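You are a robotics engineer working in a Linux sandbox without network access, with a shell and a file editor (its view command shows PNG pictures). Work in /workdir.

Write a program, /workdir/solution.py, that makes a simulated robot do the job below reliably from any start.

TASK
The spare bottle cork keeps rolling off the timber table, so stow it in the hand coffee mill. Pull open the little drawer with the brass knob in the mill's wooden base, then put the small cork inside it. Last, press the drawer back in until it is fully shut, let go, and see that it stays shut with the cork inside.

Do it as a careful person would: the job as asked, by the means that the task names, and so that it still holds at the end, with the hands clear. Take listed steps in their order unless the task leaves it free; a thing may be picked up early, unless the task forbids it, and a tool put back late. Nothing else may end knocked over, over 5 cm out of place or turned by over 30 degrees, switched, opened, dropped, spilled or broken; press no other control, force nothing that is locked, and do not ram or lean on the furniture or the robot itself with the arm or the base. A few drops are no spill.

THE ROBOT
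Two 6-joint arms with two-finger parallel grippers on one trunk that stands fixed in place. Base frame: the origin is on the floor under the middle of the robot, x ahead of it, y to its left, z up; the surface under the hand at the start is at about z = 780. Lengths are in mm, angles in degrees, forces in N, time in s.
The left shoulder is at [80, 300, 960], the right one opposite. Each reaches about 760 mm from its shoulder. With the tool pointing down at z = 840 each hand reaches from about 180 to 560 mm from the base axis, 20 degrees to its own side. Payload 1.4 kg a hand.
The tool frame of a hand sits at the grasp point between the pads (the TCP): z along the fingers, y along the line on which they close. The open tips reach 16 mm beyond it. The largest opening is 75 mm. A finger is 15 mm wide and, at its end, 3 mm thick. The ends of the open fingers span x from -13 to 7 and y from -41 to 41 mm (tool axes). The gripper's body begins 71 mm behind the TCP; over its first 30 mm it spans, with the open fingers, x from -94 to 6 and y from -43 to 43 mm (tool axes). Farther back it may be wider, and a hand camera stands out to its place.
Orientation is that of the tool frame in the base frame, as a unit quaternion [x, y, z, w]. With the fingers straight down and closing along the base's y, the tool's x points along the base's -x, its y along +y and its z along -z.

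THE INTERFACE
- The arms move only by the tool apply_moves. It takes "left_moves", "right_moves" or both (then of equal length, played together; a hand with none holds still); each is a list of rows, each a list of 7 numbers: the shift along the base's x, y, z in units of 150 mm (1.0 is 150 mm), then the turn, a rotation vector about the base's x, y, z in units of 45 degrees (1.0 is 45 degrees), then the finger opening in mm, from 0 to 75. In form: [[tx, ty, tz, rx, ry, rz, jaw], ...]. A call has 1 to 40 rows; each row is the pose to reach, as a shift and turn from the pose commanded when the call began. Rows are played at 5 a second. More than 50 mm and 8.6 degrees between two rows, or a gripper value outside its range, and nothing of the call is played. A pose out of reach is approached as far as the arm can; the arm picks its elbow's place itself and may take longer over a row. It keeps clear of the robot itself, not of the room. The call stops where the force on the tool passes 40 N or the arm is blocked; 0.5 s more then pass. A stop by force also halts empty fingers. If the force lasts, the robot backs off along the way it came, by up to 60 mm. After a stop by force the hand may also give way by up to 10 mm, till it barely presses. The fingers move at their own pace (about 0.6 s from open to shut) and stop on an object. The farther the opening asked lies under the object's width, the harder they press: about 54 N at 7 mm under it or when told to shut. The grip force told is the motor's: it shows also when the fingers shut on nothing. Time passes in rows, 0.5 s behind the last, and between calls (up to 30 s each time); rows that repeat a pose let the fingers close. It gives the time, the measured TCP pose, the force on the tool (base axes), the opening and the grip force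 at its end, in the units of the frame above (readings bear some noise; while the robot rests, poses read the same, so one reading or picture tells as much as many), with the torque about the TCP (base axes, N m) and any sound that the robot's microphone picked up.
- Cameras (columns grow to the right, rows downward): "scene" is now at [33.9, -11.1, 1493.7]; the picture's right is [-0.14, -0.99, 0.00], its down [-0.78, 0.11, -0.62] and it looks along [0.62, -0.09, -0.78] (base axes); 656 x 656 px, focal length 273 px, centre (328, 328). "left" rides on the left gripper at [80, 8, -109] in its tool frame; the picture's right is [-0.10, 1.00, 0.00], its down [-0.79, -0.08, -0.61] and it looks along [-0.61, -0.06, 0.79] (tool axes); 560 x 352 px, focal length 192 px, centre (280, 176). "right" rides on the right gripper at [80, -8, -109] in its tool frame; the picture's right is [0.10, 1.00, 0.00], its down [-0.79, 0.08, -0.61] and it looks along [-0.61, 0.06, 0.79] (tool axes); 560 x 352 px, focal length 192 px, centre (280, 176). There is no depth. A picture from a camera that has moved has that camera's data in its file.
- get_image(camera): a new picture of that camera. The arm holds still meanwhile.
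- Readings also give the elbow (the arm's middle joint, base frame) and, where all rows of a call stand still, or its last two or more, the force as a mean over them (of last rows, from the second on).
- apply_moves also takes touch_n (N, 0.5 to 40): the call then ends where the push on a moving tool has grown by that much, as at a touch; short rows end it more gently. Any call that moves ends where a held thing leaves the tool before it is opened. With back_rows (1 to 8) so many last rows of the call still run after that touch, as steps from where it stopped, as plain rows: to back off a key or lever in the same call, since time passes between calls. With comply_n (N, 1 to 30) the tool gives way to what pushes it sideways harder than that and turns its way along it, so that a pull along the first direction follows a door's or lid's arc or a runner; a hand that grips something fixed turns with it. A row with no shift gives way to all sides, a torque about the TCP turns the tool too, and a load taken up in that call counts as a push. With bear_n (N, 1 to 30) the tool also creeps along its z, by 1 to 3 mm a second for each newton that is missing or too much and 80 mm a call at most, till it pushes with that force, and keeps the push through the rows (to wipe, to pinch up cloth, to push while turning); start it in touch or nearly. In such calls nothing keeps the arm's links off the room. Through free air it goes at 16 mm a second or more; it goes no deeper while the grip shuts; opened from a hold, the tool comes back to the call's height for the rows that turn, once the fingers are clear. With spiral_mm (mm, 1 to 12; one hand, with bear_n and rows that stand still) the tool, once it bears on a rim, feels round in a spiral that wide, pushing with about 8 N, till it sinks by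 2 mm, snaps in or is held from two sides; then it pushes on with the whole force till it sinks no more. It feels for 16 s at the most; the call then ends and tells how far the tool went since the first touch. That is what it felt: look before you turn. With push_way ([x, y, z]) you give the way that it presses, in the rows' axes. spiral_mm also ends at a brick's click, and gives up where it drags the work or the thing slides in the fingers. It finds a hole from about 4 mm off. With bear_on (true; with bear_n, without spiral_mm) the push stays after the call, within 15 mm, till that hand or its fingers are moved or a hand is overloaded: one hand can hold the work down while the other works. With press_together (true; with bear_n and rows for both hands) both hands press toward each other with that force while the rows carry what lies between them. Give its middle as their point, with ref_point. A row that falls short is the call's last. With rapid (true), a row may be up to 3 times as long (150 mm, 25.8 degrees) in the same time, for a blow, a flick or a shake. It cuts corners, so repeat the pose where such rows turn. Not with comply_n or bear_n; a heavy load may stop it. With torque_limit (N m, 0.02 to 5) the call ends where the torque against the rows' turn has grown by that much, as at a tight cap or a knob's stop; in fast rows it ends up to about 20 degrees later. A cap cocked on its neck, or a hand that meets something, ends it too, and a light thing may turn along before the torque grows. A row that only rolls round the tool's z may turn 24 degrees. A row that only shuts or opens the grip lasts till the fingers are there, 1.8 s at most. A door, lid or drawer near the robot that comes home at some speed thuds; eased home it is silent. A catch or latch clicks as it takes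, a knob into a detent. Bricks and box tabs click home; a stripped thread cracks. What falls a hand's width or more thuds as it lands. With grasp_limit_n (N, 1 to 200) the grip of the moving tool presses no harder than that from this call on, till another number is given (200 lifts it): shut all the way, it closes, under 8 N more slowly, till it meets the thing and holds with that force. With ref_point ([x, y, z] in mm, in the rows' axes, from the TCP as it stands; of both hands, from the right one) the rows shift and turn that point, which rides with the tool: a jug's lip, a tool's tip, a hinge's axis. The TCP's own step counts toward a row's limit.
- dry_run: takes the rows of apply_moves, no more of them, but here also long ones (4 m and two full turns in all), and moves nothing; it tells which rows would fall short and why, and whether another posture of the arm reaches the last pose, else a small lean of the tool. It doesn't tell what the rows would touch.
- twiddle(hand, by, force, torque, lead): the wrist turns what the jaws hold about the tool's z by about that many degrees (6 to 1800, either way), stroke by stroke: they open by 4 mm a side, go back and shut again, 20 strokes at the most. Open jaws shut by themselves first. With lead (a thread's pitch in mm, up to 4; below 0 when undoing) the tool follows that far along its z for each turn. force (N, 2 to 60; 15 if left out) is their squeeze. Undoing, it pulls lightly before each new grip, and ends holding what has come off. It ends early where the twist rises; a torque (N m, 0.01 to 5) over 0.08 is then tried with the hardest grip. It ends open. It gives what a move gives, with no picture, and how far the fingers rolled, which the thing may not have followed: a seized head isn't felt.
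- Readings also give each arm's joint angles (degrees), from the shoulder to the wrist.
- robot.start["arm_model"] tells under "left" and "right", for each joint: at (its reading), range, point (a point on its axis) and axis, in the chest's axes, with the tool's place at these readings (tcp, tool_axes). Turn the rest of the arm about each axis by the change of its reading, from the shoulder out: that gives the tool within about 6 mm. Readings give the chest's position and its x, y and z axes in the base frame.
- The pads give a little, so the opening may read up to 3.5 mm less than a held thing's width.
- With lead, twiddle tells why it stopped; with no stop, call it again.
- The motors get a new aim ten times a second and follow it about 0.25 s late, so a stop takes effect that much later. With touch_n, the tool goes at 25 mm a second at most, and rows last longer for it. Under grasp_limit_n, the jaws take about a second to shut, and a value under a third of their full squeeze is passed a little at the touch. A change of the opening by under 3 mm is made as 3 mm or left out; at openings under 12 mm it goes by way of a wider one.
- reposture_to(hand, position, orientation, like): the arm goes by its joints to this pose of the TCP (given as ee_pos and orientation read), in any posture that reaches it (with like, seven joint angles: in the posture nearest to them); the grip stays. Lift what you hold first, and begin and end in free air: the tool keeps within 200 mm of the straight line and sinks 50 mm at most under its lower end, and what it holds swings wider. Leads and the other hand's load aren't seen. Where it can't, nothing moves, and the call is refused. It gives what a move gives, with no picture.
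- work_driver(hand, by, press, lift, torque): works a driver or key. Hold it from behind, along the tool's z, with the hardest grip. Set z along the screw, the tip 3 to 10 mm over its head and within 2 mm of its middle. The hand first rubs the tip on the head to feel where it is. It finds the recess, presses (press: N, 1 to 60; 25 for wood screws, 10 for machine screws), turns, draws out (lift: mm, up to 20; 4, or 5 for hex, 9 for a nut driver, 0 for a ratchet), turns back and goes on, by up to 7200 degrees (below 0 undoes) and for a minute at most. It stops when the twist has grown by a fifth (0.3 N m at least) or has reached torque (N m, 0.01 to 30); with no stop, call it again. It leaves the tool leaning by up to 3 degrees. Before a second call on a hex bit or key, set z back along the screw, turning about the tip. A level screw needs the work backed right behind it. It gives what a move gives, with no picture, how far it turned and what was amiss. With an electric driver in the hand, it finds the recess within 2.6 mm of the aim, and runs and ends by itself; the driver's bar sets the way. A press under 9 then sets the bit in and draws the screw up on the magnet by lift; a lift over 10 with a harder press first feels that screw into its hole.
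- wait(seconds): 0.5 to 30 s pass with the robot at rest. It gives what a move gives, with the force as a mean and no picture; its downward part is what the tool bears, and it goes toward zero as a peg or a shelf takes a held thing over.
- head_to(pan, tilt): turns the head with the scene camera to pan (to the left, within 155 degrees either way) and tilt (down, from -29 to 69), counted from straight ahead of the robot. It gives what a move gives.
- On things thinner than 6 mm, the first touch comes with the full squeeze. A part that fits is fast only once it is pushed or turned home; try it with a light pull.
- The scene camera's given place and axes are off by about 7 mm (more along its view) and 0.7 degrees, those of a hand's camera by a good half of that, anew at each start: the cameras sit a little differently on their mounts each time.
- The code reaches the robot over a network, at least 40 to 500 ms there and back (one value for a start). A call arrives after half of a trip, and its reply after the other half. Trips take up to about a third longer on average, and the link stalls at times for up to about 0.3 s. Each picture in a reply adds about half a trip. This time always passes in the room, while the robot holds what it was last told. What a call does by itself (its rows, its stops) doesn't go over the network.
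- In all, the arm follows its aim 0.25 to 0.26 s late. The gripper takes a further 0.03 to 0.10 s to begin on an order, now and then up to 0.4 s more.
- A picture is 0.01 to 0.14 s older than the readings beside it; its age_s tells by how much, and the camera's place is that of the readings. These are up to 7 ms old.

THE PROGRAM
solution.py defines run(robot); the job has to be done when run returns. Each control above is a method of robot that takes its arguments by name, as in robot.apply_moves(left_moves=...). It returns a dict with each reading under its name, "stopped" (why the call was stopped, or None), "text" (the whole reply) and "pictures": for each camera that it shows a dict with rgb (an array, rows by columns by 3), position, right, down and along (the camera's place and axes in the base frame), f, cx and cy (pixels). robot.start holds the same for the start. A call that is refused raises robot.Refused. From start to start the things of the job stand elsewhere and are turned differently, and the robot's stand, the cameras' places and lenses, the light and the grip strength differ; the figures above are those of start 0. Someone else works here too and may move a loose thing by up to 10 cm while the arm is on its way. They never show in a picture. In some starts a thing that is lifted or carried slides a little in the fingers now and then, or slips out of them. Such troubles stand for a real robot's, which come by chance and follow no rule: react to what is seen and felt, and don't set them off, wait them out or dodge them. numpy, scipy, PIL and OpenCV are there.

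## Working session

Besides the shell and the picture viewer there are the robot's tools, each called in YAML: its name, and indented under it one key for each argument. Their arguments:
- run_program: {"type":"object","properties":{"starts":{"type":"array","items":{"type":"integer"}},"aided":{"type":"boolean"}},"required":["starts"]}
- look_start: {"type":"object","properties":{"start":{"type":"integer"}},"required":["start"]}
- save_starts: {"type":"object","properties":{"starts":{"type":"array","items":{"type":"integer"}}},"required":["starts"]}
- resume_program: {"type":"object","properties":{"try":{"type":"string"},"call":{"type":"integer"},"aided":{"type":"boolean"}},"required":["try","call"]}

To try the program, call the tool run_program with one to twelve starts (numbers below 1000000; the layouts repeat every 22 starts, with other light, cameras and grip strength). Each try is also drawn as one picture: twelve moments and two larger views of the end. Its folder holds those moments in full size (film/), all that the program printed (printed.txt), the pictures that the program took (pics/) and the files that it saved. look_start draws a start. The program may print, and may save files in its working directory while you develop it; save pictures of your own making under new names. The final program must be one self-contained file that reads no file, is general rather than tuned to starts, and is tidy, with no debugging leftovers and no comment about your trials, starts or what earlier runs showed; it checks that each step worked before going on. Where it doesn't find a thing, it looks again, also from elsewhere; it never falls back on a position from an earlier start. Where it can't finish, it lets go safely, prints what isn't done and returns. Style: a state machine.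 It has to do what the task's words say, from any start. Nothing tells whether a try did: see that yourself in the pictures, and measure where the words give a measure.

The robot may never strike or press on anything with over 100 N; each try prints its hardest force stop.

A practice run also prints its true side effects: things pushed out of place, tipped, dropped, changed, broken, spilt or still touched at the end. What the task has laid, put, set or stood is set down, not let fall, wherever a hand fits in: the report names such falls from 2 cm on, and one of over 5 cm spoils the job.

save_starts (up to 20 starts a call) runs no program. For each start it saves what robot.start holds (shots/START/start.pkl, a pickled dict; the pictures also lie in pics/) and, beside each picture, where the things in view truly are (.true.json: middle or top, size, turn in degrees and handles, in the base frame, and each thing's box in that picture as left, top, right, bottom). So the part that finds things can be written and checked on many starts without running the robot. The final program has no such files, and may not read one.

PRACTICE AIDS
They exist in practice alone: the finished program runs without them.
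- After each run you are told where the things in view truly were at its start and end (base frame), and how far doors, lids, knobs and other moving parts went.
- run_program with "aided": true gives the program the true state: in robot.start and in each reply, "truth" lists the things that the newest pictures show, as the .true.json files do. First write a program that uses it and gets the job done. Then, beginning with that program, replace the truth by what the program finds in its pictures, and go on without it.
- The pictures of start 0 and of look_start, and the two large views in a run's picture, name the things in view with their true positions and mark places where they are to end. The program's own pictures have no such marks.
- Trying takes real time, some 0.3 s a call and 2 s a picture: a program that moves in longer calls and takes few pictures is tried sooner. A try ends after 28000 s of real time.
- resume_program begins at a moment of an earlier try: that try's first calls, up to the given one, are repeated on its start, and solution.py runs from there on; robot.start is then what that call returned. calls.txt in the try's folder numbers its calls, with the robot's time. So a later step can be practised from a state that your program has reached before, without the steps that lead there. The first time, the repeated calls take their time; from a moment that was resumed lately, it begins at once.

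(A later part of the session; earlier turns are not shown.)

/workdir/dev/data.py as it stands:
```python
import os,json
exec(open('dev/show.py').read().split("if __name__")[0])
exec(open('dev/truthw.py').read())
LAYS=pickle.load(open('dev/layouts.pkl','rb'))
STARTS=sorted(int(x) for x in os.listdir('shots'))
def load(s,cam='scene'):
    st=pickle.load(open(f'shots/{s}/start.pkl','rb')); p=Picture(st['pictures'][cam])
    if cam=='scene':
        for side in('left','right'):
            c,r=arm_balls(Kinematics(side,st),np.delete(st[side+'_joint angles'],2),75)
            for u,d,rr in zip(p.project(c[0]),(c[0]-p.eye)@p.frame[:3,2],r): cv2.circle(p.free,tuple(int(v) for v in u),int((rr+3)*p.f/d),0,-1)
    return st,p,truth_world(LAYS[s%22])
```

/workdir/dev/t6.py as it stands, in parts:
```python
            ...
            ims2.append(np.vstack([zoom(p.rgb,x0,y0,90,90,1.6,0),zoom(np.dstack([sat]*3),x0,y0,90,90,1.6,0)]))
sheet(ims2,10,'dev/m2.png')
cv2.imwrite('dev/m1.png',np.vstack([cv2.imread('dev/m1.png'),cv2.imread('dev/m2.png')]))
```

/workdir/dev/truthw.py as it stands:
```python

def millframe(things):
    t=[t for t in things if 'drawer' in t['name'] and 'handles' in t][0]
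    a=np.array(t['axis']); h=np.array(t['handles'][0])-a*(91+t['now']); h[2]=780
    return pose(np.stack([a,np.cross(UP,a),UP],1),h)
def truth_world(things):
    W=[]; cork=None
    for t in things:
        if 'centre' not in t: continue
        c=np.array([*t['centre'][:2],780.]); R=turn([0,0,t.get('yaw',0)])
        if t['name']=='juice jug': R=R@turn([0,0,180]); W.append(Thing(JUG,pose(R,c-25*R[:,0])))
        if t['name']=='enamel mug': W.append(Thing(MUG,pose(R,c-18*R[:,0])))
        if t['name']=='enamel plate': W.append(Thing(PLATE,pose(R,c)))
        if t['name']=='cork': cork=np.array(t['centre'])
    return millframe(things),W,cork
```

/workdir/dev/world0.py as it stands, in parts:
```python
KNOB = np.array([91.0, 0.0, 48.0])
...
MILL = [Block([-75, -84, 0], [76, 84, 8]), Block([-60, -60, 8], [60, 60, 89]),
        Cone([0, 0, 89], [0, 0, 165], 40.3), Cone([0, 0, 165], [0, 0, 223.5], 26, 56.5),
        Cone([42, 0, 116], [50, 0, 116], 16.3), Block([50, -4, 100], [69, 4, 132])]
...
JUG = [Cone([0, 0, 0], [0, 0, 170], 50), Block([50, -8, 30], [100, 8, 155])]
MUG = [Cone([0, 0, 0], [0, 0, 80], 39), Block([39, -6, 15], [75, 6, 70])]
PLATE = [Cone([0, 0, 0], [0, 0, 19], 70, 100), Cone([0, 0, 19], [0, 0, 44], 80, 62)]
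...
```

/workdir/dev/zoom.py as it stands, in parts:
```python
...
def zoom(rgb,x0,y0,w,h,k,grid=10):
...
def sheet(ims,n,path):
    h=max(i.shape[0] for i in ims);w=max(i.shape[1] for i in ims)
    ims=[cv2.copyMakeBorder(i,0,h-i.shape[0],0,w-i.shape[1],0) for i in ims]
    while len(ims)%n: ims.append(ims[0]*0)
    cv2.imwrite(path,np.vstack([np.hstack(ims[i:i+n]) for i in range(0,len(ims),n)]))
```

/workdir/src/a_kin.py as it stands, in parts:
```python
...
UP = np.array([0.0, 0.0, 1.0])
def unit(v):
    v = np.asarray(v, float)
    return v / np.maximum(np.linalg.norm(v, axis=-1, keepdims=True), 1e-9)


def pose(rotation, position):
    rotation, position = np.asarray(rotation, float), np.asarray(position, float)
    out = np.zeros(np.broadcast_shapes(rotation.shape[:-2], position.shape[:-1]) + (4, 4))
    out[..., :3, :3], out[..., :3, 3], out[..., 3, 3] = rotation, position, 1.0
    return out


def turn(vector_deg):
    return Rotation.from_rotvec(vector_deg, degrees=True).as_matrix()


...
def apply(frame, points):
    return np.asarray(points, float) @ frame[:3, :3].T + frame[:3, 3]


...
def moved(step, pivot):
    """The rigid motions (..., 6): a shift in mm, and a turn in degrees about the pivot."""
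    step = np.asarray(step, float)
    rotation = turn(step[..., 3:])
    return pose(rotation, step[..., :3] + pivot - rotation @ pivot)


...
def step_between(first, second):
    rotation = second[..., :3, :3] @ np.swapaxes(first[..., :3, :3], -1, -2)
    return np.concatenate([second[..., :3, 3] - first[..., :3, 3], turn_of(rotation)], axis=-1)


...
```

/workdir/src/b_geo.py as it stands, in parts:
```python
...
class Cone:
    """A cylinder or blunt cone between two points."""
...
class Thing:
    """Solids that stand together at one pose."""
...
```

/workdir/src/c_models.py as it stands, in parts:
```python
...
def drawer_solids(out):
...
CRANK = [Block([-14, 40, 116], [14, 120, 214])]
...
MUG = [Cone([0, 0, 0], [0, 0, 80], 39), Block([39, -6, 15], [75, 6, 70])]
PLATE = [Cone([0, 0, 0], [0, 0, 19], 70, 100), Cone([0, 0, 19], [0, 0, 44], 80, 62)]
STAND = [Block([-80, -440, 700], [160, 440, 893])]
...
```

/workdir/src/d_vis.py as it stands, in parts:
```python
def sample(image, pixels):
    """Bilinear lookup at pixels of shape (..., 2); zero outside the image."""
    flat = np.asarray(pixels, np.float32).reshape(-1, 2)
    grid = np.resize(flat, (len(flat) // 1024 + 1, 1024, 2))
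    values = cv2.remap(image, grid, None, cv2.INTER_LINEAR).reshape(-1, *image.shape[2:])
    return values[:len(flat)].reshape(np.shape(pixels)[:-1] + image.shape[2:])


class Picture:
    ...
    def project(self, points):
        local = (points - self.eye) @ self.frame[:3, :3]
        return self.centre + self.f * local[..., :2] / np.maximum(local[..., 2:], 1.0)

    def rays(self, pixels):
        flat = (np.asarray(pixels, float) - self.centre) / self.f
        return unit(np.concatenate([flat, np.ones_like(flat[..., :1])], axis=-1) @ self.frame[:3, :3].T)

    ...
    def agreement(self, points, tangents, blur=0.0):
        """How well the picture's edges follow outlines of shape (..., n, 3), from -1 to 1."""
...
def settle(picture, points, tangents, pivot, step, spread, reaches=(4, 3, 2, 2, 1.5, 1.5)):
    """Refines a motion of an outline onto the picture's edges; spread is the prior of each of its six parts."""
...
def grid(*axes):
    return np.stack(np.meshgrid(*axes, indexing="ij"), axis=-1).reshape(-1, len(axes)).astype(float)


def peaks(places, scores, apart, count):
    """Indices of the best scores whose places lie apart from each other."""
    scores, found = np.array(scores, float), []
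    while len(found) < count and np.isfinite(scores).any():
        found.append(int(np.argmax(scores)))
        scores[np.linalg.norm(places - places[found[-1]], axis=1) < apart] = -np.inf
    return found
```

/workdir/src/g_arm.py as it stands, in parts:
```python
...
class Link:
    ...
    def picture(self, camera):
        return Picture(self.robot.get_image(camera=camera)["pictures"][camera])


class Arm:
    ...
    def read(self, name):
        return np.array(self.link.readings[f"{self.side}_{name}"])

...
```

View /workdir/dev/m1.png

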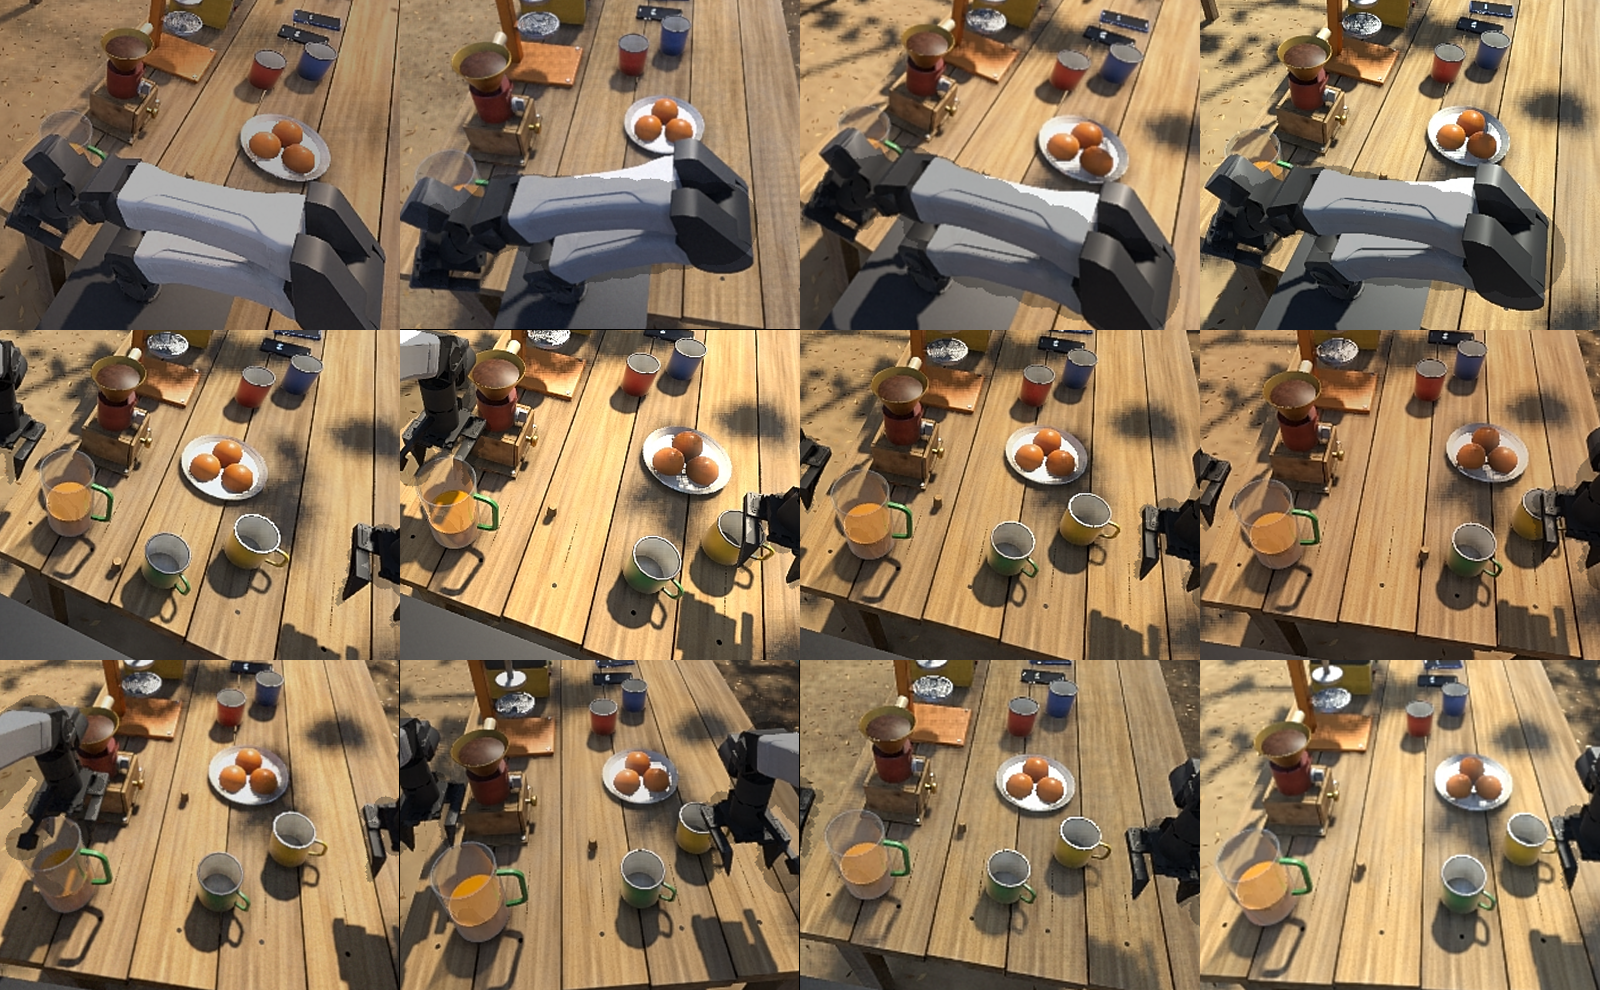

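```bash
cd /workdir; sed -i 's/(rr+3)/(rr*1.25)/' dev/data.py; cat > src/f_find.py <<'EOF'


def ring(radius, height, first=-180.0, last=160.0, count=18):
    angles = np.radians(np.linspace(first, last, count))
    return np.stack([radius * np.cos(angles), radius * np.sin(angles), np.full(count, height)], axis=1)


def placed(frames, points, shift=1.0):
    """The points (m, 3) of a model at each of its frames (n, 4, 4); directions take a shift of 0."""
    return points @ frames[:, :3, :3].transpose(0, 2, 1) + shift * frames[:, None, :3, 3]


def facing(picture, places):
    """Upright frames at the places with their x toward the camera."""
    x = unit((picture.eye - places) * [1, 1, 0])
    return pose(np.stack([x, np.cross(UP, x), np.broadcast_to(UP, x.shape)], axis=-1), places)


def turned_round(place, step):
    return pose(turn(np.outer(np.arange(0, 360, step), UP)), place)


def ramp(value, low, high):
    return np.clip((value - low) / (high - low), 0, 1)


class Overview:
    """Finds the mill and the crockery among the places within reach in a picture of the head camera."""

    def __init__(self, picture, places):
        self.picture = picture
        self.frames = facing(picture, places[sample(np.ones_like(picture.free), picture.project(places)) > 0])
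        rows, columns = picture.free.shape
        middle = np.s_[3 * rows // 8:5 * rows // 8, 3 * columns // 8:5 * columns // 8]
        wood = np.median(picture.tones[middle][picture.free[middle] >= picture.free[middle].max()], axis=0)
        light, red, yellow = cv2.split(picture.tones - wood)
        self.red = ramp(red, 0.15, 0.35) * ramp(yellow, 0.1, 0.0) * ramp(light, -0.4, -0.7)
        self.green = ramp(red, -0.1, -0.3) * ramp(yellow, -0.15, 0.0)
        self.golden = ramp(yellow + red, 0.05, 0.25) * ramp(yellow - 0.5 * red, -0.05, 0.02)
        self.grey = ramp(np.linalg.norm(picture.tones[..., 1:] - 0.15 * wood[1:], axis=-1), 0.2, 0.1)
        self.white = self.grey * ramp(light, -1.0, -0.6)

    def colour(self, shade, frames, marks):
        pixels = self.picture.project(placed(frames, np.array(marks, float)))
        free = sample(self.picture.free, pixels)
        return (sample(shade, pixels) * free).sum(1) / np.maximum(free.sum(1), 0.5 * len(marks))

    def round_things(self, solids, shade, marks, apart, count):
        """The likeliest places of a round thing, with their scores."""
        colour = self.colour(shade, self.frames, marks)
        frames, colour = self.frames[colour >= 0.4 * colour.max()], colour[colour >= 0.4 * colour.max()]
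        points, tangents = Thing(solids).outline(np.array([500.0, 0.0, 700.0]), 8.0)
        scores = colour * self.picture.agreement(placed(frames, points), placed(frames, tangents, 0), 1.0)
        found = []
        for i in peaks(frames[:, :3, 3], scores, apart, count):
            score, frame = self.fitted(solids, frames[i], 0.01)
            found.append((score * colour[i], frame))
        return sorted(found, key=lambda item: -item[0])

    def fitted(self, solids, frame, twist):
        outline = Thing(solids, frame).outline(self.picture.eye, 3.0)
        step, score = settle(self.picture, *outline, frame[:3, 3], np.zeros(6),
                             [8, 8, 0.01, 0.01, 0.01, twist], (2.5, 2, 1.5, 1.5))
        return score, moved(step, frame[:3, 3]) @ frame

    def mill(self):
        solids, fits = MILL + drawer_solids(0), []
        for score, centre in self.round_things(MILL[2:4], self.red, ring(40, 125, -50, 50, 7), 60, 2):
            frames = turned_round(centre[:3, 3], 7.5)
            edges = [self.picture.agreement(*Thing(solids, f).outline(self.picture.eye, 8.0), 1.0) for f in frames]
            for i in peaks(frames[:, :3, 0], edges, 0.8, 4):
                edge, frame = self.fitted(solids, frames[i], 5.0)
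                marks = (self.colour(self.golden, frame[None], KNOB + ring(4, 0, count=6))
                         + self.colour(self.grey, frame[None], [54, 0, 120] + ring(5, 0, count=6)))[0]
                fits.append((edge + 0.1 * marks + score, frame))
                self.dev = fits  #DEV
        score, frame = max(fits, key=lambda fit: fit[0])
        return frame if score > 0.45 else None

    def with_handle(self, solids, frame, shade, marks):
        frames = turned_round(frame[:3, 3], 4.0)
        return Thing(solids, frames[self.colour(shade, frames, marks).argmax()])

    def crockery(self):
        things = []
        self.dev = {}  #DEV
        juice = [Cone([0, 0, 0], [0, 0, 85], 47), Cone([0, 0, 168], [0, 0, 170], 50)]
        self.dev['jug'] = self.round_things(JUG[:1], self.golden, ring(32, 85), 90, 3)  #DEV
        self.dev['mug'] = self.round_things(MUG[:1], self.white, ring(24, 80), 70, 5)  #DEV
        self.dev['plate'] = self.round_things(PLATE[:1], self.white, ring(90, 17), 150, 3)  #DEV
        return things
EOF
cat > dev/t11.py <<'EOF'
exec(open('dev/data.py').read())
np.set_printoptions(precision=2)
PL=grid(np.arange(-900,1000,8),np.arange(-1200,1200,8),[780]); PL=PL[np.hypot(PL[:,0]-60,np.abs(PL[:,1])-300)<860]
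for s in STARTS[::2]:
    st,p,(M,W,c)=load(s); t=time.time(); o=Overview(p,PL); F=o.mill(); t=time.time()-t
    out=f"{s} {t:.1f} {step_between(M,F)[[0,1,5]].round(1) if F is not None else None} {np.sort([f[0] for f in o.dev])[[-1,-2,3]]}"
    o.crockery()
    for k,sol in(('jug',JUG),('mug',MUG),('plate',PLATE)):
        out+=' |'+k
        for sc,f in o.dev[k]:
            d=min([np.linalg.norm(w.frame[:3,3]-f[:3,3]) for w in W if w.solids is sol]+[999])
            out+=f" {sc:.2f}"+(f"({d:.0f})" if d<50 else '')
    print(out)
EOF
python dev/t11.py
```

```text
0 1.6 [-9.4  1.2 -0. ] [1.43 1.29 0.46] |jug 0.45(4) 0.23 0.07 |mug 0.62(5) 0.56(6) 0.43 0.31 0.30 |plate 0.84(13) 0.27 0.21
3 1.6 [-11.4   1.9  -0.5] [1.43 1.21 0.39] |jug 0.45 0.43(6) 0.15 |mug 0.67(6) 0.58(9) 0.32 0.27 0.25 |plate 0.85(16) 0.23 0.23
5 1.5 [18.5  6.7 -1. ] [1.33 1.12 0.44] |jug 0.44(8) 0.27 0.12 |mug 0.69(9) 0.45(4) 0.32 0.31 0.28 |plate 0.69(7) 0.20 0.14
7 1.5 [-5.6 -0.1 -1.2] [1.37 1.15 0.37] |jug 0.44(1) 0.37 0.11 |mug 0.61(6) 0.60(2) 0.34 0.27 0.22 |plate 0.85(14) 0.34 0.26
9 1.6 [10.1 -4.  -0.1] [1.42 1.24 0.4 ] |jug 0.56(12) 0.22 0.07 |mug 0.49(8) 0.47 0.43 0.29 0.26 |plate 0.66(13) 0.42 0.18
11 1.6 [-14.7  -5.7   2. ] [1.22 1.08 0.32] |jug 0.38 0.33(16) 0.13 |mug 0.57(7) 0.55(16) 0.47 0.38 0.29 |plate 0.76(21) 0.35 0.21
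13 1.5 [16.7  0.4 -0.6] [1.28 1.1  0.37] |jug 0.48(14) 0.26 0.23 |mug 0.61(22) 0.57(18) 0.46 0.45 0.41 |plate 0.75(16) 0.35 0.33
15 1.6 [ 4.4 -2.6 -1. ] [1.47 1.23 0.43] |jug 0.46(5) 0.28 0.14 |mug 0.69(6) 0.63(11) 0.43 0.33 0.27 |plate 0.77(7) 0.23 0.17
17 1.6 [ 2.7 -7.9 -0.7] [1.47 1.28 0.39] |jug 0.36(5) 0.35 0.15 |mug 0.63(13) 0.46 0.35(11) 0.35 0.33 |plate 0.83(13) 0.22 0.20
19 1.6 [-4.6 -7.  -0.3] [1.26 0.99 0.36] |jug 0.32 0.13 0.09 |mug 0.72(11) 0.62(10) 0.57 0.27 0.24 |plate 0.85(11) 0.31 0.16
21 1.6 [ 8.7 -0.1 -1. ] [1.4  1.18 0.41] |jug 0.45(8) 0.23 0.15 |mug 0.71(12) 0.64(8) 0.53 0.26 0.05 |plate 0.73(5) 0.16 0.14
25 1.6 [-12.1 -19.7  -0. ] [1.32 1.14 0.38] |jug 0.54(19) 0.35 0.10 |mug 0.74(15) 0.57(17) 0.32 0.30 0.21 |plate 0.66(23) 0.23 0.22
27 1.6 [-1.8 -8.1 -0.4] [1.42 1.17 0.38] |jug 0.52(12) 0.34 0.19 |mug 0.63(13) 0.55(10) 0.46 0.38 0.37 |plate 0.82(10) 0.26 0.21
29 1.6 [-2.8 -6.4  0.3] [1.41 1.21 0.39] |jug 0.47(12) 0.30 0.10 |mug 0.65(13) 0.64(14) 0.48 0.35 0.23 |plate 0.71(8) 0.34 0.20
31 1.6 [-0.6 -9.6 -1.4] [1.22 1.07 0.38] |jug 0.52(15) 0.23 0.11 |mug 0.65 0.51(13) 0.36 0.29 0.28 |plate 0.79(2) 0.36 0.25
33 1.6 [ 4.   1.2 -1. ] [1.38 1.17 0.29] |jug 0.45(6) 0.32 0.13 |mug 0.60(5) 0.59(5) 0.48 0.35 0.33 |plate 0.82(4) 0.21 0.19
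35 1.6 [-2.1 -5.3  0.6] [1.31 1.16 0.39] |jug 0.36 0.29(14) 0.14 |mug 0.64(6) 0.50(8) 0.44 0.38 0.32 |plate 0.78(8) 0.20 0.17
37 1.6 [ 9.9  3.7 -0.1] [1.47 1.24 0.36] |jug 0.38(13) 0.37 0.12 |mug 0.66(12) 0.56(9) 0.50 0.38 0.26 |plate 0.85(10) 0.30 0.20
39 1.6 [-13.7  -8.2  -0.8] [1.52 1.32 0.32] |jug 0.42(24) 0.30 0.10 |mug 0.72(21) 0.46(21) 0.37 0.26 0.23 |plate 0.80(22) 0.18 0.16
41 1.6 [18.5  5.4 -0.5] [1.19 0.94 0.39] |jug 0.34 0.16 0.13(48) |mug 0.62(20) 0.51(9) 0.29 0.27 0.26 |plate 0.62(25) 0.35 0.32
43 1.6 [11.   6.3 -1.2] [1.35 1.12 0.37] |jug 0.47(10) 0.30 0.12 |mug 0.68(7) 0.57 0.54(5) 0.33 0.27 |plate 0.85(5) 0.27 0.21
46 1.6 [ 2.  -7.2 -0.4] [1.35 1.17 0.35] |jug 0.49(6) 0.28 0.10 |mug 0.69(14) 0.54(18) 0.43 0.32 0.29 |plate 0.73(12) 0.36 0.18
67 1.6 [ 5.5  2.1 -0.4] [1.47 1.29 0.33] |jug 0.58(6) 0.23 0.11 |mug 0.68(6) 0.67(3) 0.55 0.28 0.25 |plate 0.72(4) 0.30 0.20
111 1.6 [2.6 5.2 0.2] [1.52 1.28 0.33] |jug 0.55(4) 0.37 0.13 |mug 0.62(2) 0.53(4) 0.27 0.27 0.20 |plate 0.78(6) 0.23 0.19
201 1.6 [ 9.7  6.4 -0.3] [1.14 0.95 0.33] |jug 0.45(10) 0.28 0.22 |mug 0.57(14) 0.44(10) 0.36 0.34 0.28 |plate 0.81(9) 0.36 0.29
203 1.6 [-2.4 -5.3 -0.3] [1.44 1.21 0.4 ] |jug 0.55(8) 0.28 0.11 |mug 0.65(12) 0.65(12) 0.33 0.33 0.28 |plate 0.78(8) 0.23 0.16
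205 1.6 [ 7.2  0.6 -1.3] [1.39 1.16 0.43] |jug 0.49(4) 0.25 0.13 |mug 0.73(5) 0.63(4) 0.48 0.36 0.28 |plate 0.76(5) 0.16 0.15
207 1.6 [4.9 2.  0.3] [1.39 1.22 0.4 ] |jug 0.57(3) 0.15 0.13 |mug 0.58(5) 0.52 0.33 0.31 0.28 |plate 0.79(5) 0.31 0.23
209 1.6 [18.   2.8  0.2] [1.44 1.2  0.32] |jug 0.56(16) 0.22 0.13 |mug 0.62(15) 0.46(20) 0.32 0.29 0.21 |plate 0.75(16) 0.30 0.19
211 1.6 [13.8 -6.  -0.5] [1.4  1.18 0.34] |jug 0.44(13) 0.28 0.27 |mug 0.60(21) 0.60(17) 0.43 0.34 0.29 |plate 0.68(15) 0.37 0.28
213 1.6 [ 9.9 -2.2 -0.6] [1.28 1.1  0.42] |jug 0.43(6) 0.25 0.14 |mug 0.64(19) 0.61(12) 0.57 0.41 0.34 |plate 0.71(16) 0.21 0.19
215 1.6 [ 1.6 -0.3 -2.1] [1.35 1.18 0.33] |jug 0.55(5) 0.25 0.15 |mug 0.70(3) 0.46(11) 0.26 0.25 0.23 |plate 0.75(16) 0.16 0.16
217 1.6 [-2.9 -8.1 -1.5] [1.29 1.   0.43] |jug 0.39 0.11 0.08 |mug 0.65(12) 0.60(15) 0.36 0.29 0.27 |plate 0.86(15) 0.29 0.27
219 1.6 [-8.4 -0.9 -0.7] [1.25 1.06 0.34] |jug 0.41(13) 0.30 0.16 |mug 0.66(1) 0.57(5) 0.34 0.33 0.25 |plate 0.80(10) 0.33 0.24
100001 1.6 [5.9 4.9 0.3] [1.4  1.22 0.4 ] |jug 0.37(6) 0.33 0.15 |mug 0.58(13) 0.51(8) 0.38 0.36 0.35 |plate 0.87(8) 0.39 0.26
```

```bash
cd /workdir; python - <<'EOF'
p='/workdir/src/f_find.py'; s=open(p).read()
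s=s[:s.index('    def with_handle')]+'''    def claim(self, thing):
        """Keeps the pixels of a known thing from counting for another."""
        for solid in thing.solids:
            points, _ = Thing([solid], thing.frame).outline(self.picture.eye, 8.0)
            hull = cv2.convexHull(self.picture.project(points).round().astype(np.int32))
            for shade in (self.golden, self.green, self.white):
                cv2.fillConvexPoly(shade, hull, 0)
        return thing

    def with_handle(self, frame, shade, marks):
        frames = turned_round(frame[:3, 3], 4.0)
        scores = self.colour(cv2.GaussianBlur(shade, (0, 0), 0.7), frames, marks)
        return scores.max(), frames[scores.argmax()]

    def crockery(self, known):
        for thing in known:
            self.claim(thing)
        plates = self.round_things(PLATE[:1], self.white, ring(90, 17), 150, 2)
        things = [self.claim(Thing(PLATE, frame)) for score, frame in plates if score > 0.5]
        self.dev = dict(plate=plates, jug=[], mug=[])  #DEV
        for score, frame in self.round_things(JUG[:1], self.golden, ring(32, 85), 90, 3):
            handle, frame = self.with_handle(frame, self.green, JUG_HANDLE)
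            self.dev['jug'].append((score + 0.5 * handle, frame))  #DEV
            if score + 0.5 * handle > 0.5:
                things.append(self.claim(Thing(JUG, frame)))
        for score, frame in self.round_things(MUG[:1], self.white, ring(24, 80), 70, 5):
            flank = np.median(sample(self.picture.tones, self.picture.project(apply(frame, ring(37, 45, -50, 50)))), axis=0)
            enamel = ramp(np.linalg.norm((self.picture.tones - flank) * np.float32([0.15, 1, 1]), axis=-1), 0.35, 0.05)
            frame = self.with_handle(frame, enamel, MUG_HANDLE)[1]
            self.dev['mug'].append((score, frame))  #DEV
            if score > 0.4:
                things.append(Thing(MUG, frame))
        return things
'''
open(p,'w').write(s)
p='/workdir/src/c_models.py'; s=open(p).read()
s=s.replace("PLATE = [","JUG_HANDLE = [[60, 0, 148], [75, 0, 147], [90, 0, 135], [93, 0, 110], [93, 0, 85], [90, 0, 60]]\nMUG_HANDLE = [[55, 0, 66], [66, 0, 60], [70, 0, 48], [67, 0, 35]]\nPLATE = [")
open(p,'w').write(s)
EOF
cat > dev/t11.py <<'EOF'
exec(open('dev/data.py').read())
np.set_printoptions(precision=2)
PL=grid(np.arange(-900,1000,8),np.arange(-1200,1200,8),[780]); PL=PL[np.hypot(PL[:,0]-60,np.abs(PL[:,1])-300)<860]
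ims=[]
for s in STARTS[1::2]:
    st,p,(M,W,c)=load(s); t=time.time(); o=Overview(p,PL); F=o.mill(); t=time.time()-t
    out=f"{s} {step_between(M,F)[[0,1,5]].round(1) if F is not None else None} {np.sort([f[0] for f in o.dev])[[-1,-2,3]]}"
    th=o.crockery([Thing(STAND),Thing(MILL+CRANK+drawer_solids(0),F)])
    for k,sol in(('jug',JUG),('mug',MUG),('plate',PLATE)):
        out+=' |'+k
        for sc,f in o.dev[k][:-1]:
            d=min([(np.linalg.norm(w.frame[:3,3]-f[:3,3]),step_between(w.frame,f)[5]) for w in W if w.solids is sol]+[(999,0)])
            out+=f" {sc:.2f}"+(f"({d[0]:.0f},{d[1]:.0f})" if d[0]<50 else '')
    print(out)
    if len(ims)<8:
        u=p.project(apply(M,[200,-170,50])); k=300/p.f*1.9; o0=u-np.array([200,170])/k
        im=zoom(p.rgb,*o0,400/k,330/k,k,0)
        for t in th:
            if t.solids is not PLATE:
              for v in p.project(apply(t.frame,JUG_HANDLE if t.solids is JUG else MUG_HANDLE)): cv2.circle(im,tuple(int(x*k*8) for x in v-o0),8,(255,0,255),-1,cv2.LINE_AA,3)
        ims.append(im)
sheet(ims,4,'dev/m1.png')
EOF
python dev/t11.py
```

```text
2 [ 7.7  9.  -0.1] [1.33 1.13 0.32] |jug 0.93(7,5) 0.41 |mug 0.70(5,2) 0.52(7,0) 0.29 0.27 |plate 0.83(12,163)
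4 [10.5 -5.4 -0.4] [1.41 1.23 0.41] |jug 0.88(15,-2) 0.29 |mug 0.70(12,-2) 0.60(16,-92) 0.29 0.26 |plate 0.80(11,175)
6 [ 9.6 -3.1 -0.3] [1.38 1.21 0.34] |jug 1.00(8,-2) 0.33 |mug 0.63(13,-2) 0.52(16,-108) 0.39 0.36 |plate 0.67(16,164)
8 [-7.8  4.5 -0.2] [1.42 1.25 0.36] |jug 0.93(3,-2) 0.37 |mug 0.72(6,-2) 0.67(4,-112) 0.30 0.30 |plate 0.86(12,166)Traceback (most recent call last):
    m, n = a.shape[-2:]
    ^^^^
ValueError: not enough values to unpack (expected 2, got 0)

During handling of the above exception, another exception occurred:

Traceback (most recent call last):
  File "/workdir/dev/t11.py", line 8, in <module>
    th=o.crockery([Thing(STAND),Thing(MILL+CRANK+drawer_solids(0),F)])
  File "<string>", line 96, in crockery
  File "<string>", line 83, in claim
  File "<string>", line 80, in outline
numpy.linalg.LinAlgError: 0-dimensional array given. Array must be at least two-dimensional
```

View /workdir/dev/m1.png

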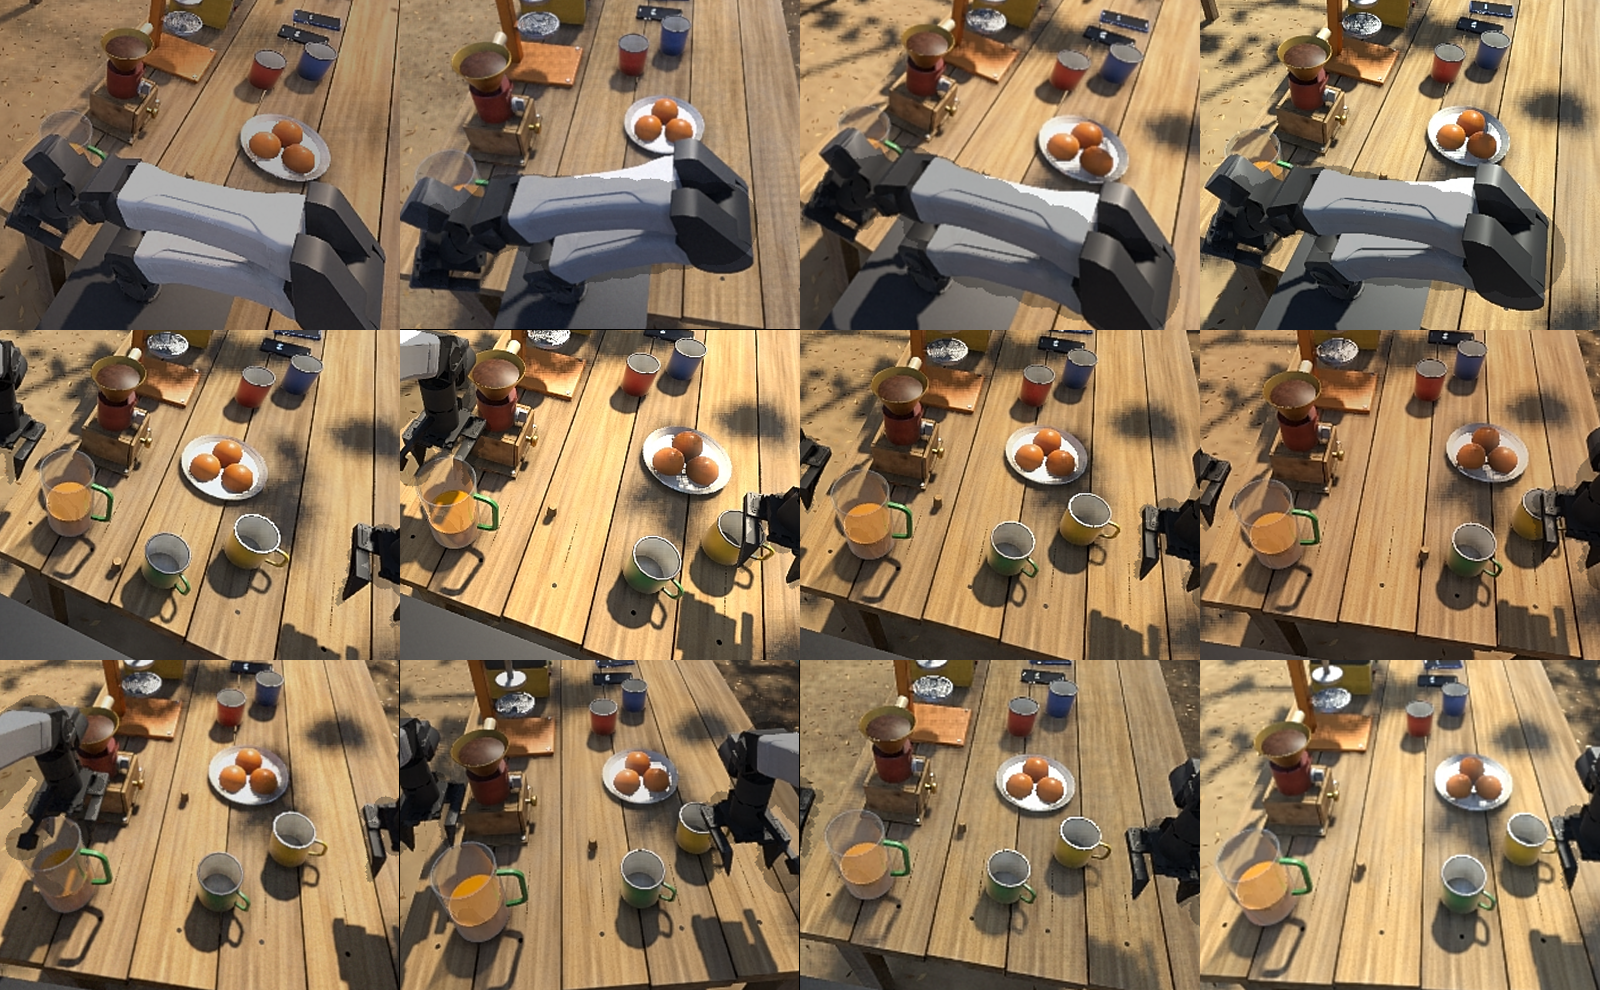

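```bash
cd /workdir; python - <<'EOF'
p='/workdir/src/f_find.py'; s=open(p).read()
i=s.index("        rows, columns = picture.free.shape"); j=s.index("        light, red, yellow")
s=s[:i]+"        self.wood = wood = wood_tone(picture)\n"+s[j:]
s=s.replace('''class Overview:''','''def wood_tone(picture):
    """The tone of the lit table top: the brighter of the brownish pixels in the picture's middle."""
    rows, columns = picture.free.shape
    tones = picture.tones[rows // 4:3 * rows // 4, columns // 4:3 * columns // 4].reshape(-1, 3)
    unlike = np.linalg.norm(tones[:, 1:] - [0.18, 0.27], axis=1)
    tones = tones[unlike <= max(0.18, np.quantile(unlike, 0.1))]
    return np.median(tones[tones[:, 0] >= np.quantile(tones[:, 0], 0.4)], axis=0)


def cover(image, picture, thing, value):
    """Paints the pixels of a thing."""
    for solid in thing.solids:
        points, _ = Thing([solid], thing.frame).outline(picture.eye, 4.0)
        points = points[(points - picture.eye) @ picture.frame[:3, 2] > 10]
        if len(points):
            cv2.fillConvexPoly(image, cv2.convexHull(picture.project(points).round().astype(np.int32)), value)


class Overview:''')
i=s.index("        for solid in thing.solids:\n            points, _ = Thing([solid], thing.frame).outline(self"); j=s.index("        return thing\n")
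s=s[:i]+"        for shade in (self.golden, self.green, self.white):\n            cover(shade, self.picture, thing, 0)\n"+s[j:]
i=s.index("            flank = "); j=s.index("            frame = self.with_handle(frame, enamel")
s=s[:i]+'''            tints = (self.picture.tones - self.wood)[..., 1:]
            flank = np.median(sample(tints, self.picture.project(apply(frame, ring(37, 45, -50, 50)))), axis=0)
            enamel = ramp(tints @ np.float32(unit(flank)), 0.05, 0.3)
            cover(enamel, self.picture, Thing(MUG[:1], frame), 0.15)
'''+s[j:]
open(p,'w').write(s)
EOF
python dev/t11.py
```

```text
2 [ 7.7  9.  -0.1] [1.33 1.12 0.38] |jug 0.92(7,5) 0.40 |mug 0.69(5,-2) 0.47(7,0) 0.27 0.27 |plate 0.83(12,163)
4 [10.5 -5.4 -0.4] [1.41 1.23 0.44] |jug 0.87(15,-2) 0.24 |mug 0.70(12,-2) 0.59(16,-4) 0.26 0.19 |plate 0.80(11,175)
6 [ 9.6 -3.1 -0.3] [1.38 1.21 0.34] |jug 0.99(8,-2) 0.33 |mug 0.62(13,-2) 0.52(16,-108) 0.38 0.35 |plate 0.67(16,164)
8 [-7.8  4.5 -0.2] [1.42 1.25 0.36] |jug 0.92(3,-2) 0.34 |mug 0.72(6,-2) 0.67(4,0) 0.28 0.25 |plate 0.86(12,166)Traceback (most recent call last):
    m, n = a.shape[-2:]
    ^^^^
ValueError: not enough values to unpack (expected 2, got 0)

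During handling of the above exception, another exception occurred:

Traceback (most recent call last):
  File "/workdir/dev/t11.py", line 8, in <module>
    th=o.crockery([Thing(STAND),Thing(MILL+CRANK+drawer_solids(0),F)])
  File "<string>", line 109, in crockery
  File "<string>", line 99, in claim
  File "<string>", line 39, in cover
  File "<string>", line 80, in outline
numpy.linalg.LinAlgError: 0-dimensional array given. Array must be at least two-dimensional
```

View /workdir/dev/m1.png

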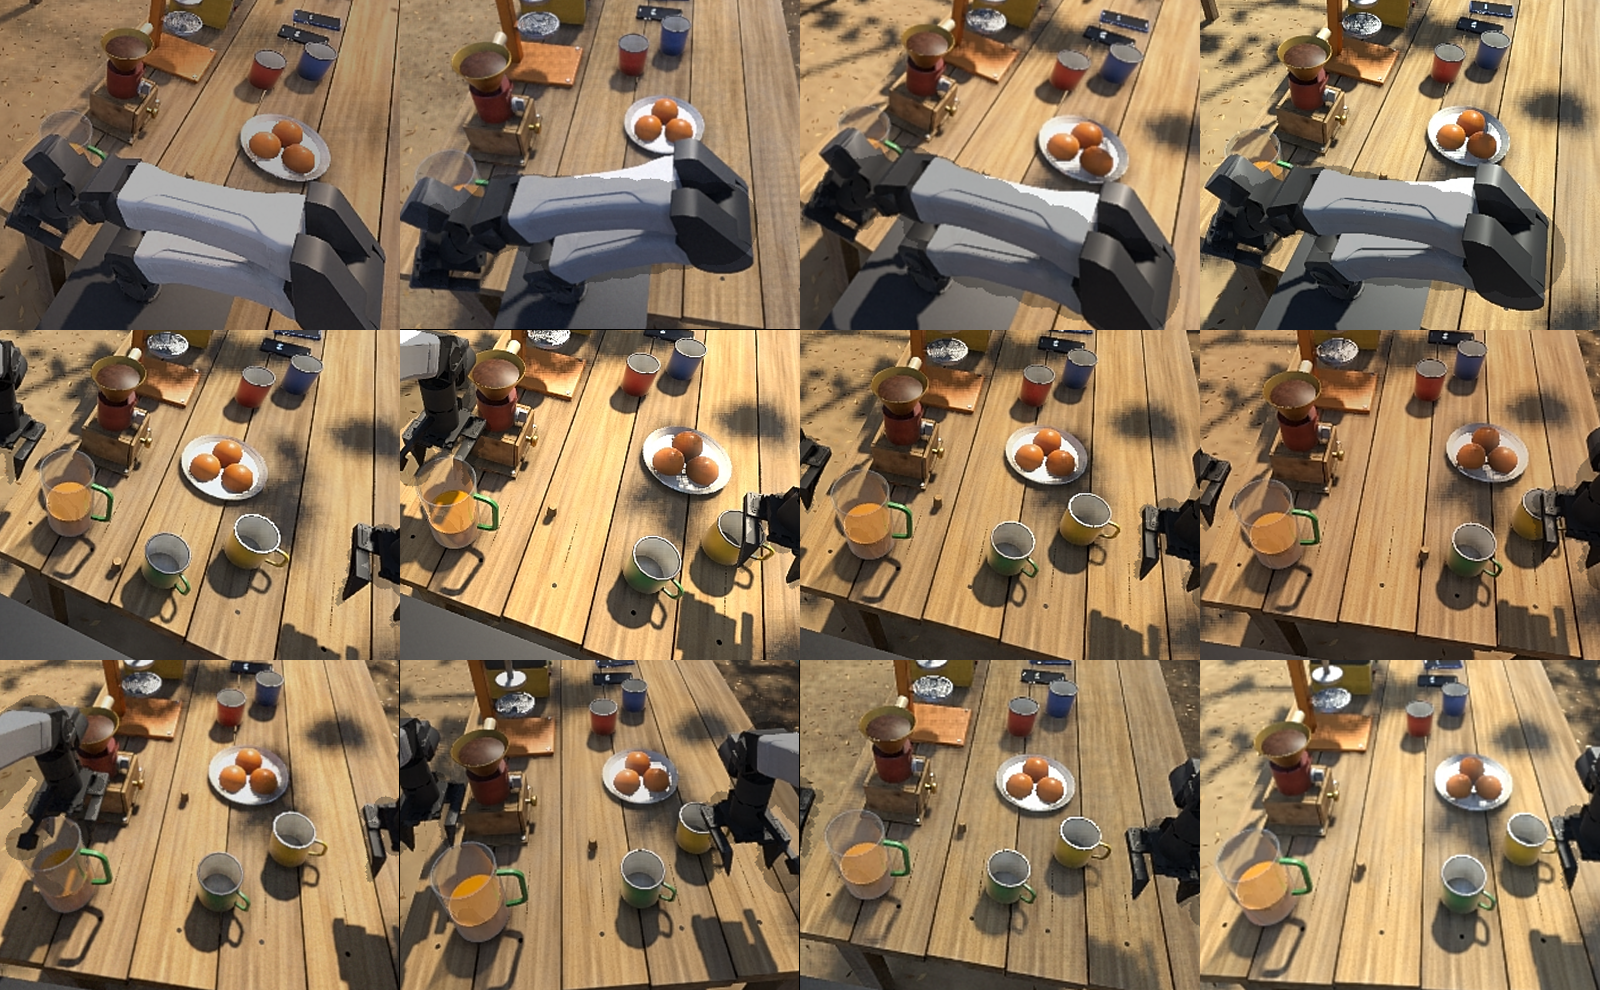

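```bash
cd /workdir; python - <<'EOF'
exec(open('dev/data.py').read())
for s in(10,32,54): print(s,load(s)[1].free.mean())
EOF
cat >> src/e_hand.py <<'EOF'


def clear_of_balls(rays, eye, centres, radii):
    """Whether each ray from the eye passes all the balls."""
    ways = centres - eye
    limits = np.sqrt(np.maximum((ways ** 2).sum(1) - radii ** 2, 0))
    return (rays.astype(np.float32) @ ways.T.astype(np.float32) < limits.astype(np.float32)).all(-1)
EOF
python - <<'EOF'
p='/workdir/dev/data.py'; s=open(p).read()
i=s.index("            for u,d,rr"); j=s.index("    return st")
s=s[:i]+"            p.free*=clear_of_balls(p.rays(np.indices(p.free.shape)[::-1].transpose(1,2,0)),p.eye,c[0],r+12)\n"+s[j:]
open(p,'w').write(s)
EOF
python dev/t11.py
```

```text
10 0.0
32 0.93795544
54 0.95271134
2 [ 7.8  8.9 -0.1] [1.42 1.22 0.38] |jug 0.96(7,5) 0.40 |mug 0.69(5,-2) 0.54(7,-8) 0.27 0.27 |plate 0.83(12,163)
4 [10.5 -5.4 -0.4] [1.41 1.23 0.44] |jug 0.87(15,-2) 0.24 |mug 0.70(12,-2) 0.59(16,-4) 0.19 0.14 |plate 0.80(11,175)
6 [ 9.6 -3.1 -0.3] [1.38 1.21 0.34] |jug 0.99(8,-2) 0.33 |mug 0.62(13,-2) 0.38 0.35 0.32 |plate 0.67(16,164)
8 [-7.8  4.5 -0.2] [1.42 1.25 0.36] |jug 0.92(3,-2) 0.34 |mug 0.72(6,-2) 0.66(4,-108) 0.28 0.25 |plate 0.86(12,166)
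10 [-4.8  0.2 -0.1] [1.47 1.21 0.43] |jug 0.36 0.35 |mug 0.70 0.70 0.29 0.24 |plate 0.82
12 [17.9  2.9 -1. ] [1.47 1.3  0.42] |jug 0.94(14,-2) 0.25 |mug 0.69(10,-2) 0.62(13,-104) 0.50 0.25 |plate 0.72(10,168)
14 [-12.7 -19.3  -0.1] [1.32 1.19 0.37] |jug 0.44 0.77(18,-6) |mug 0.64(21,-4) 0.53(18,-6) 0.36 0.28 |plate 0.85(25,172)
16 [15.6 11.2  0.3] [0.96 0.84 0.43] |jug 0.36 0.34(47,10) |mug 0.66(14,-4) 0.60(4,2) 0.35 0.34 |plate 0.76(8,176)
18 [ -1.6 -12.8  -1. ] [1.31 1.18 0.42] |jug 0.89(13,-2) 0.30 |mug 0.70(12,-100) 0.59(6,-2) 0.33 0.30 |plate 0.83(13,166)
20 [ 2.5  7.7 -1. ] [1.48 1.26 0.44] |jug 0.88(6,-2) 0.29 |mug 0.71(5,-4) 0.55(10,-2) 0.35 0.25 |plate 0.85(7,171)
22 [ 2.6 -2.4 -0.6] [1.41 1.27 0.48] |jug 0.95(5,-2) 0.18 |mug 0.66(7,-36) 0.57(4,-2) 0.36 0.29 |plate 0.88(3,168)
26 [ 1.7  1.  -1.3] [1.49 1.25 0.53] |jug 0.85(2,-2) 0.30 |mug 0.65(6,-4) 0.57(4,2) 0.39 0.33 |plate 0.87(4,178)
28 [ 2.6  6.5 -0.7] [1.38 1.2  0.39] |jug 0.82(8,-2) 0.30 |mug 0.57(11,2) 0.51(11,-108) 0.45 0.25 |plate 0.84(12,164)
30 [21.2  4.  -0.4] [1.46 1.21 0.46] |jug 0.90(21,-2) 0.28 |mug 0.61(24,-100) 0.59(19,-6) 0.27 0.23 |plate 0.75(17,169)
32 [11.2 -6.7 -0.9] [1.29 1.05 0.29] |jug 0.36 0.33 |mug 0.71 0.66 0.33 0.26 |plate 0.67
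34 [  9.4 -14.2  -0.8] [1.39 1.22 0.35] |jug 0.91(17,-2) 0.21 |mug 0.70(22,-104) 0.68(18,-2) 0.20 0.16 |plate 0.71(18,165)
36 [ 7.3 -1.1 -0.3] [1.57 1.33 0.44] |jug 0.92(9,-2) 0.36 |mug 0.60(7,-2) 0.54(3,0) 0.33 0.25 |plate 0.83(4,173)
38 [31.9 -5.6 -1.3] [1.04 0.85 0.43] |jug 0.32 0.13 |mug 0.51(24,-4) 0.38 0.32(19,-2) 0.29 |plate 0.73(24,172)
40 [ 4.8 -1.5 -1.1] [1.32 1.17 0.39] |jug 0.77(9,-2) 0.27 |mug 0.73(9,-88) 0.64(7,-2) 0.22 0.15 |plate 0.68(2,164)
42 [ -1.  -13.7  -0.6] [1.38 1.19 0.43] |jug 0.81(11,2) 0.31 |mug 0.73(15,-4) 0.53(11,2) 0.29 0.26 |plate 0.79(14,170)
45 [11.7 17.  -0.5] [1.34 1.21 0.43] |jug 0.90(15,2) 0.26 |mug 0.76(21,-108) 0.67(13,2) 0.31 0.27 |plate 0.59(18,165)
54 [ 2.7 -0.5 -0.8] [1.27 1.08 0.35] |jug 0.31 0.26 |mug 0.64 0.61 0.25 0.20 |plate 0.69
76 [-9.5 -0.8 -0.8] [1.37 1.12 0.48] |jug 0.35 0.33 |mug 0.74 0.71 0.37 0.29 |plate 0.73
200 [12.5 21.5 -0.1] [1.32 1.12 0.36] |jug 0.93(18,5) 0.19 |mug 0.65(12,-104) 0.58(10,6) 0.29 0.27 |plate 0.70(15,164)
202 [ 2.  -4.4 -1. ] [1.45 1.23 0.43] |jug 0.97(5,-2) 0.37 |mug 0.67(5,-4) 0.65(6,-2) 0.29 0.28 |plate 0.87(8,176)
204 [-19.7 -15.6  -1.2] [1.25 1.06 0.3 ] |jug 0.74(22,2) 0.33 |mug 0.63(23,2) 0.27 0.18 0.16 |plate 0.81(27,163)
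206 [10.7 -2.3  0.1] [1.49 1.24 0.34] |jug 0.91(13,-2) 0.27 |mug 0.66(10,-96) 0.62(8,6) 0.30 0.29 |plate 0.71(10,168)
208 [15.4  0.3 -0.3] [1.45 1.2  0.37] |jug 0.34 0.24 |mug 0.69 0.66 0.24 0.20 |plate 0.66
210 [-10.1  -9.2  -1.4] [1.45 1.29 0.38] |jug 0.97(7,-2) 0.39 |mug 0.60(12,-108) 0.60(11,-2) 0.57 0.34 |plate 0.72(21,165)
212 [13.7  1.9  0.1] [1.51 1.24 0.43] |jug 0.96(13,-2) 0.32 |mug 0.65(12,-2) 0.55(17,-4) 0.31 0.25 |plate 0.79(12,174)
214 [ 6.9 -9.2  0. ] [1.32 1.06 0.41] |jug 0.25 0.35(41,2) |mug 0.72(13,-4) 0.60(11,-2) 0.24 0.20 |plate 0.68(9,175)
216 [ -6.7 -11.7  -0.1] [1.38 1.21 0.39] |jug 1.01(13,-2) 0.34 |mug 0.75(12,-96) 0.61(14,2) 0.24 0.20 |plate 0.68(14,167)
218 [ 1.2 10.6 -0.7] [1.44 1.22 0.43] |jug 0.88(8,-2) 0.30 |mug 0.60(8,2) 0.60(11,0) 0.43 0.41 |plate 0.81(10,173)
1001 [14.1 17.5  0. ] [1.43 1.17 0.43] |jug 0.97(15,2) 0.30 |mug 0.62(14,2) 0.44(18,-96) 0.34 0.28 |plate 0.62(17,169)
500003 [  0.2 -10.7   0.2] [1.34 1.19 0.43] |jug 0.90(15,-2) 0.17 |mug 0.54(19,-2) 0.35 0.30 0.28 |plate 0.76(13,156)
```

```bash
cd /workdir; sed -i 's/cover(enamel, self.picture, Thing(MUG\[:1\], frame), 0.15)/cover(enamel, self.picture, Thing([Cone([0, 0, -5], [0, 0, 80], 45)], frame), 0.1)/' src/f_find.py
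cat > dev/t11.py <<'EOF'
exec(open('dev/data.py').read())
np.set_printoptions(precision=2)
PL=grid(np.arange(-900,1000,8),np.arange(-1200,1200,8),[780]); PL=PL[np.hypot(PL[:,0]-60,np.abs(PL[:,1])-300)<860]
ims=[]
for s in STARTS:
    st,p,(M,W,c)=load(s); o=Overview(p,PL); F=M
    th=o.crockery([Thing(STAND),Thing(MILL+CRANK+drawer_solids(0),F)])
    for sc,f in o.dev['mug']:
        d=min([(np.linalg.norm(w.frame[:3,3]-f[:3,3]),step_between(w.frame,f)[5]) for w in W if w.solids is MUG]+[(999,0)])
        if s%22!=10 and ((d[0]<50 and (abs(d[1])>15 or sc<0.45)) or (d[0]>50 and sc>0.37)):
            k=2.5;o0=p.project(apply(f,[0,0,50]))-70/k; im=zoom(p.rgb,*o0,140/k,140/k,k,0)
            for v in p.project(apply(f,np.vstack([ring(39,80),MUG_HANDLE]))): cv2.circle(im,tuple(int(x*k*8) for x in v-o0),6,(255,0,255),-1,cv2.LINE_AA,3)
            cv2.putText(im,f'{s} {sc:.2f}',(2,12),0,.45,(0,255,255),1); ims.append(im)
sheet(ims,10,'dev/m2.png')
EOF
python dev/t11.py
```

```text
(no output)
```

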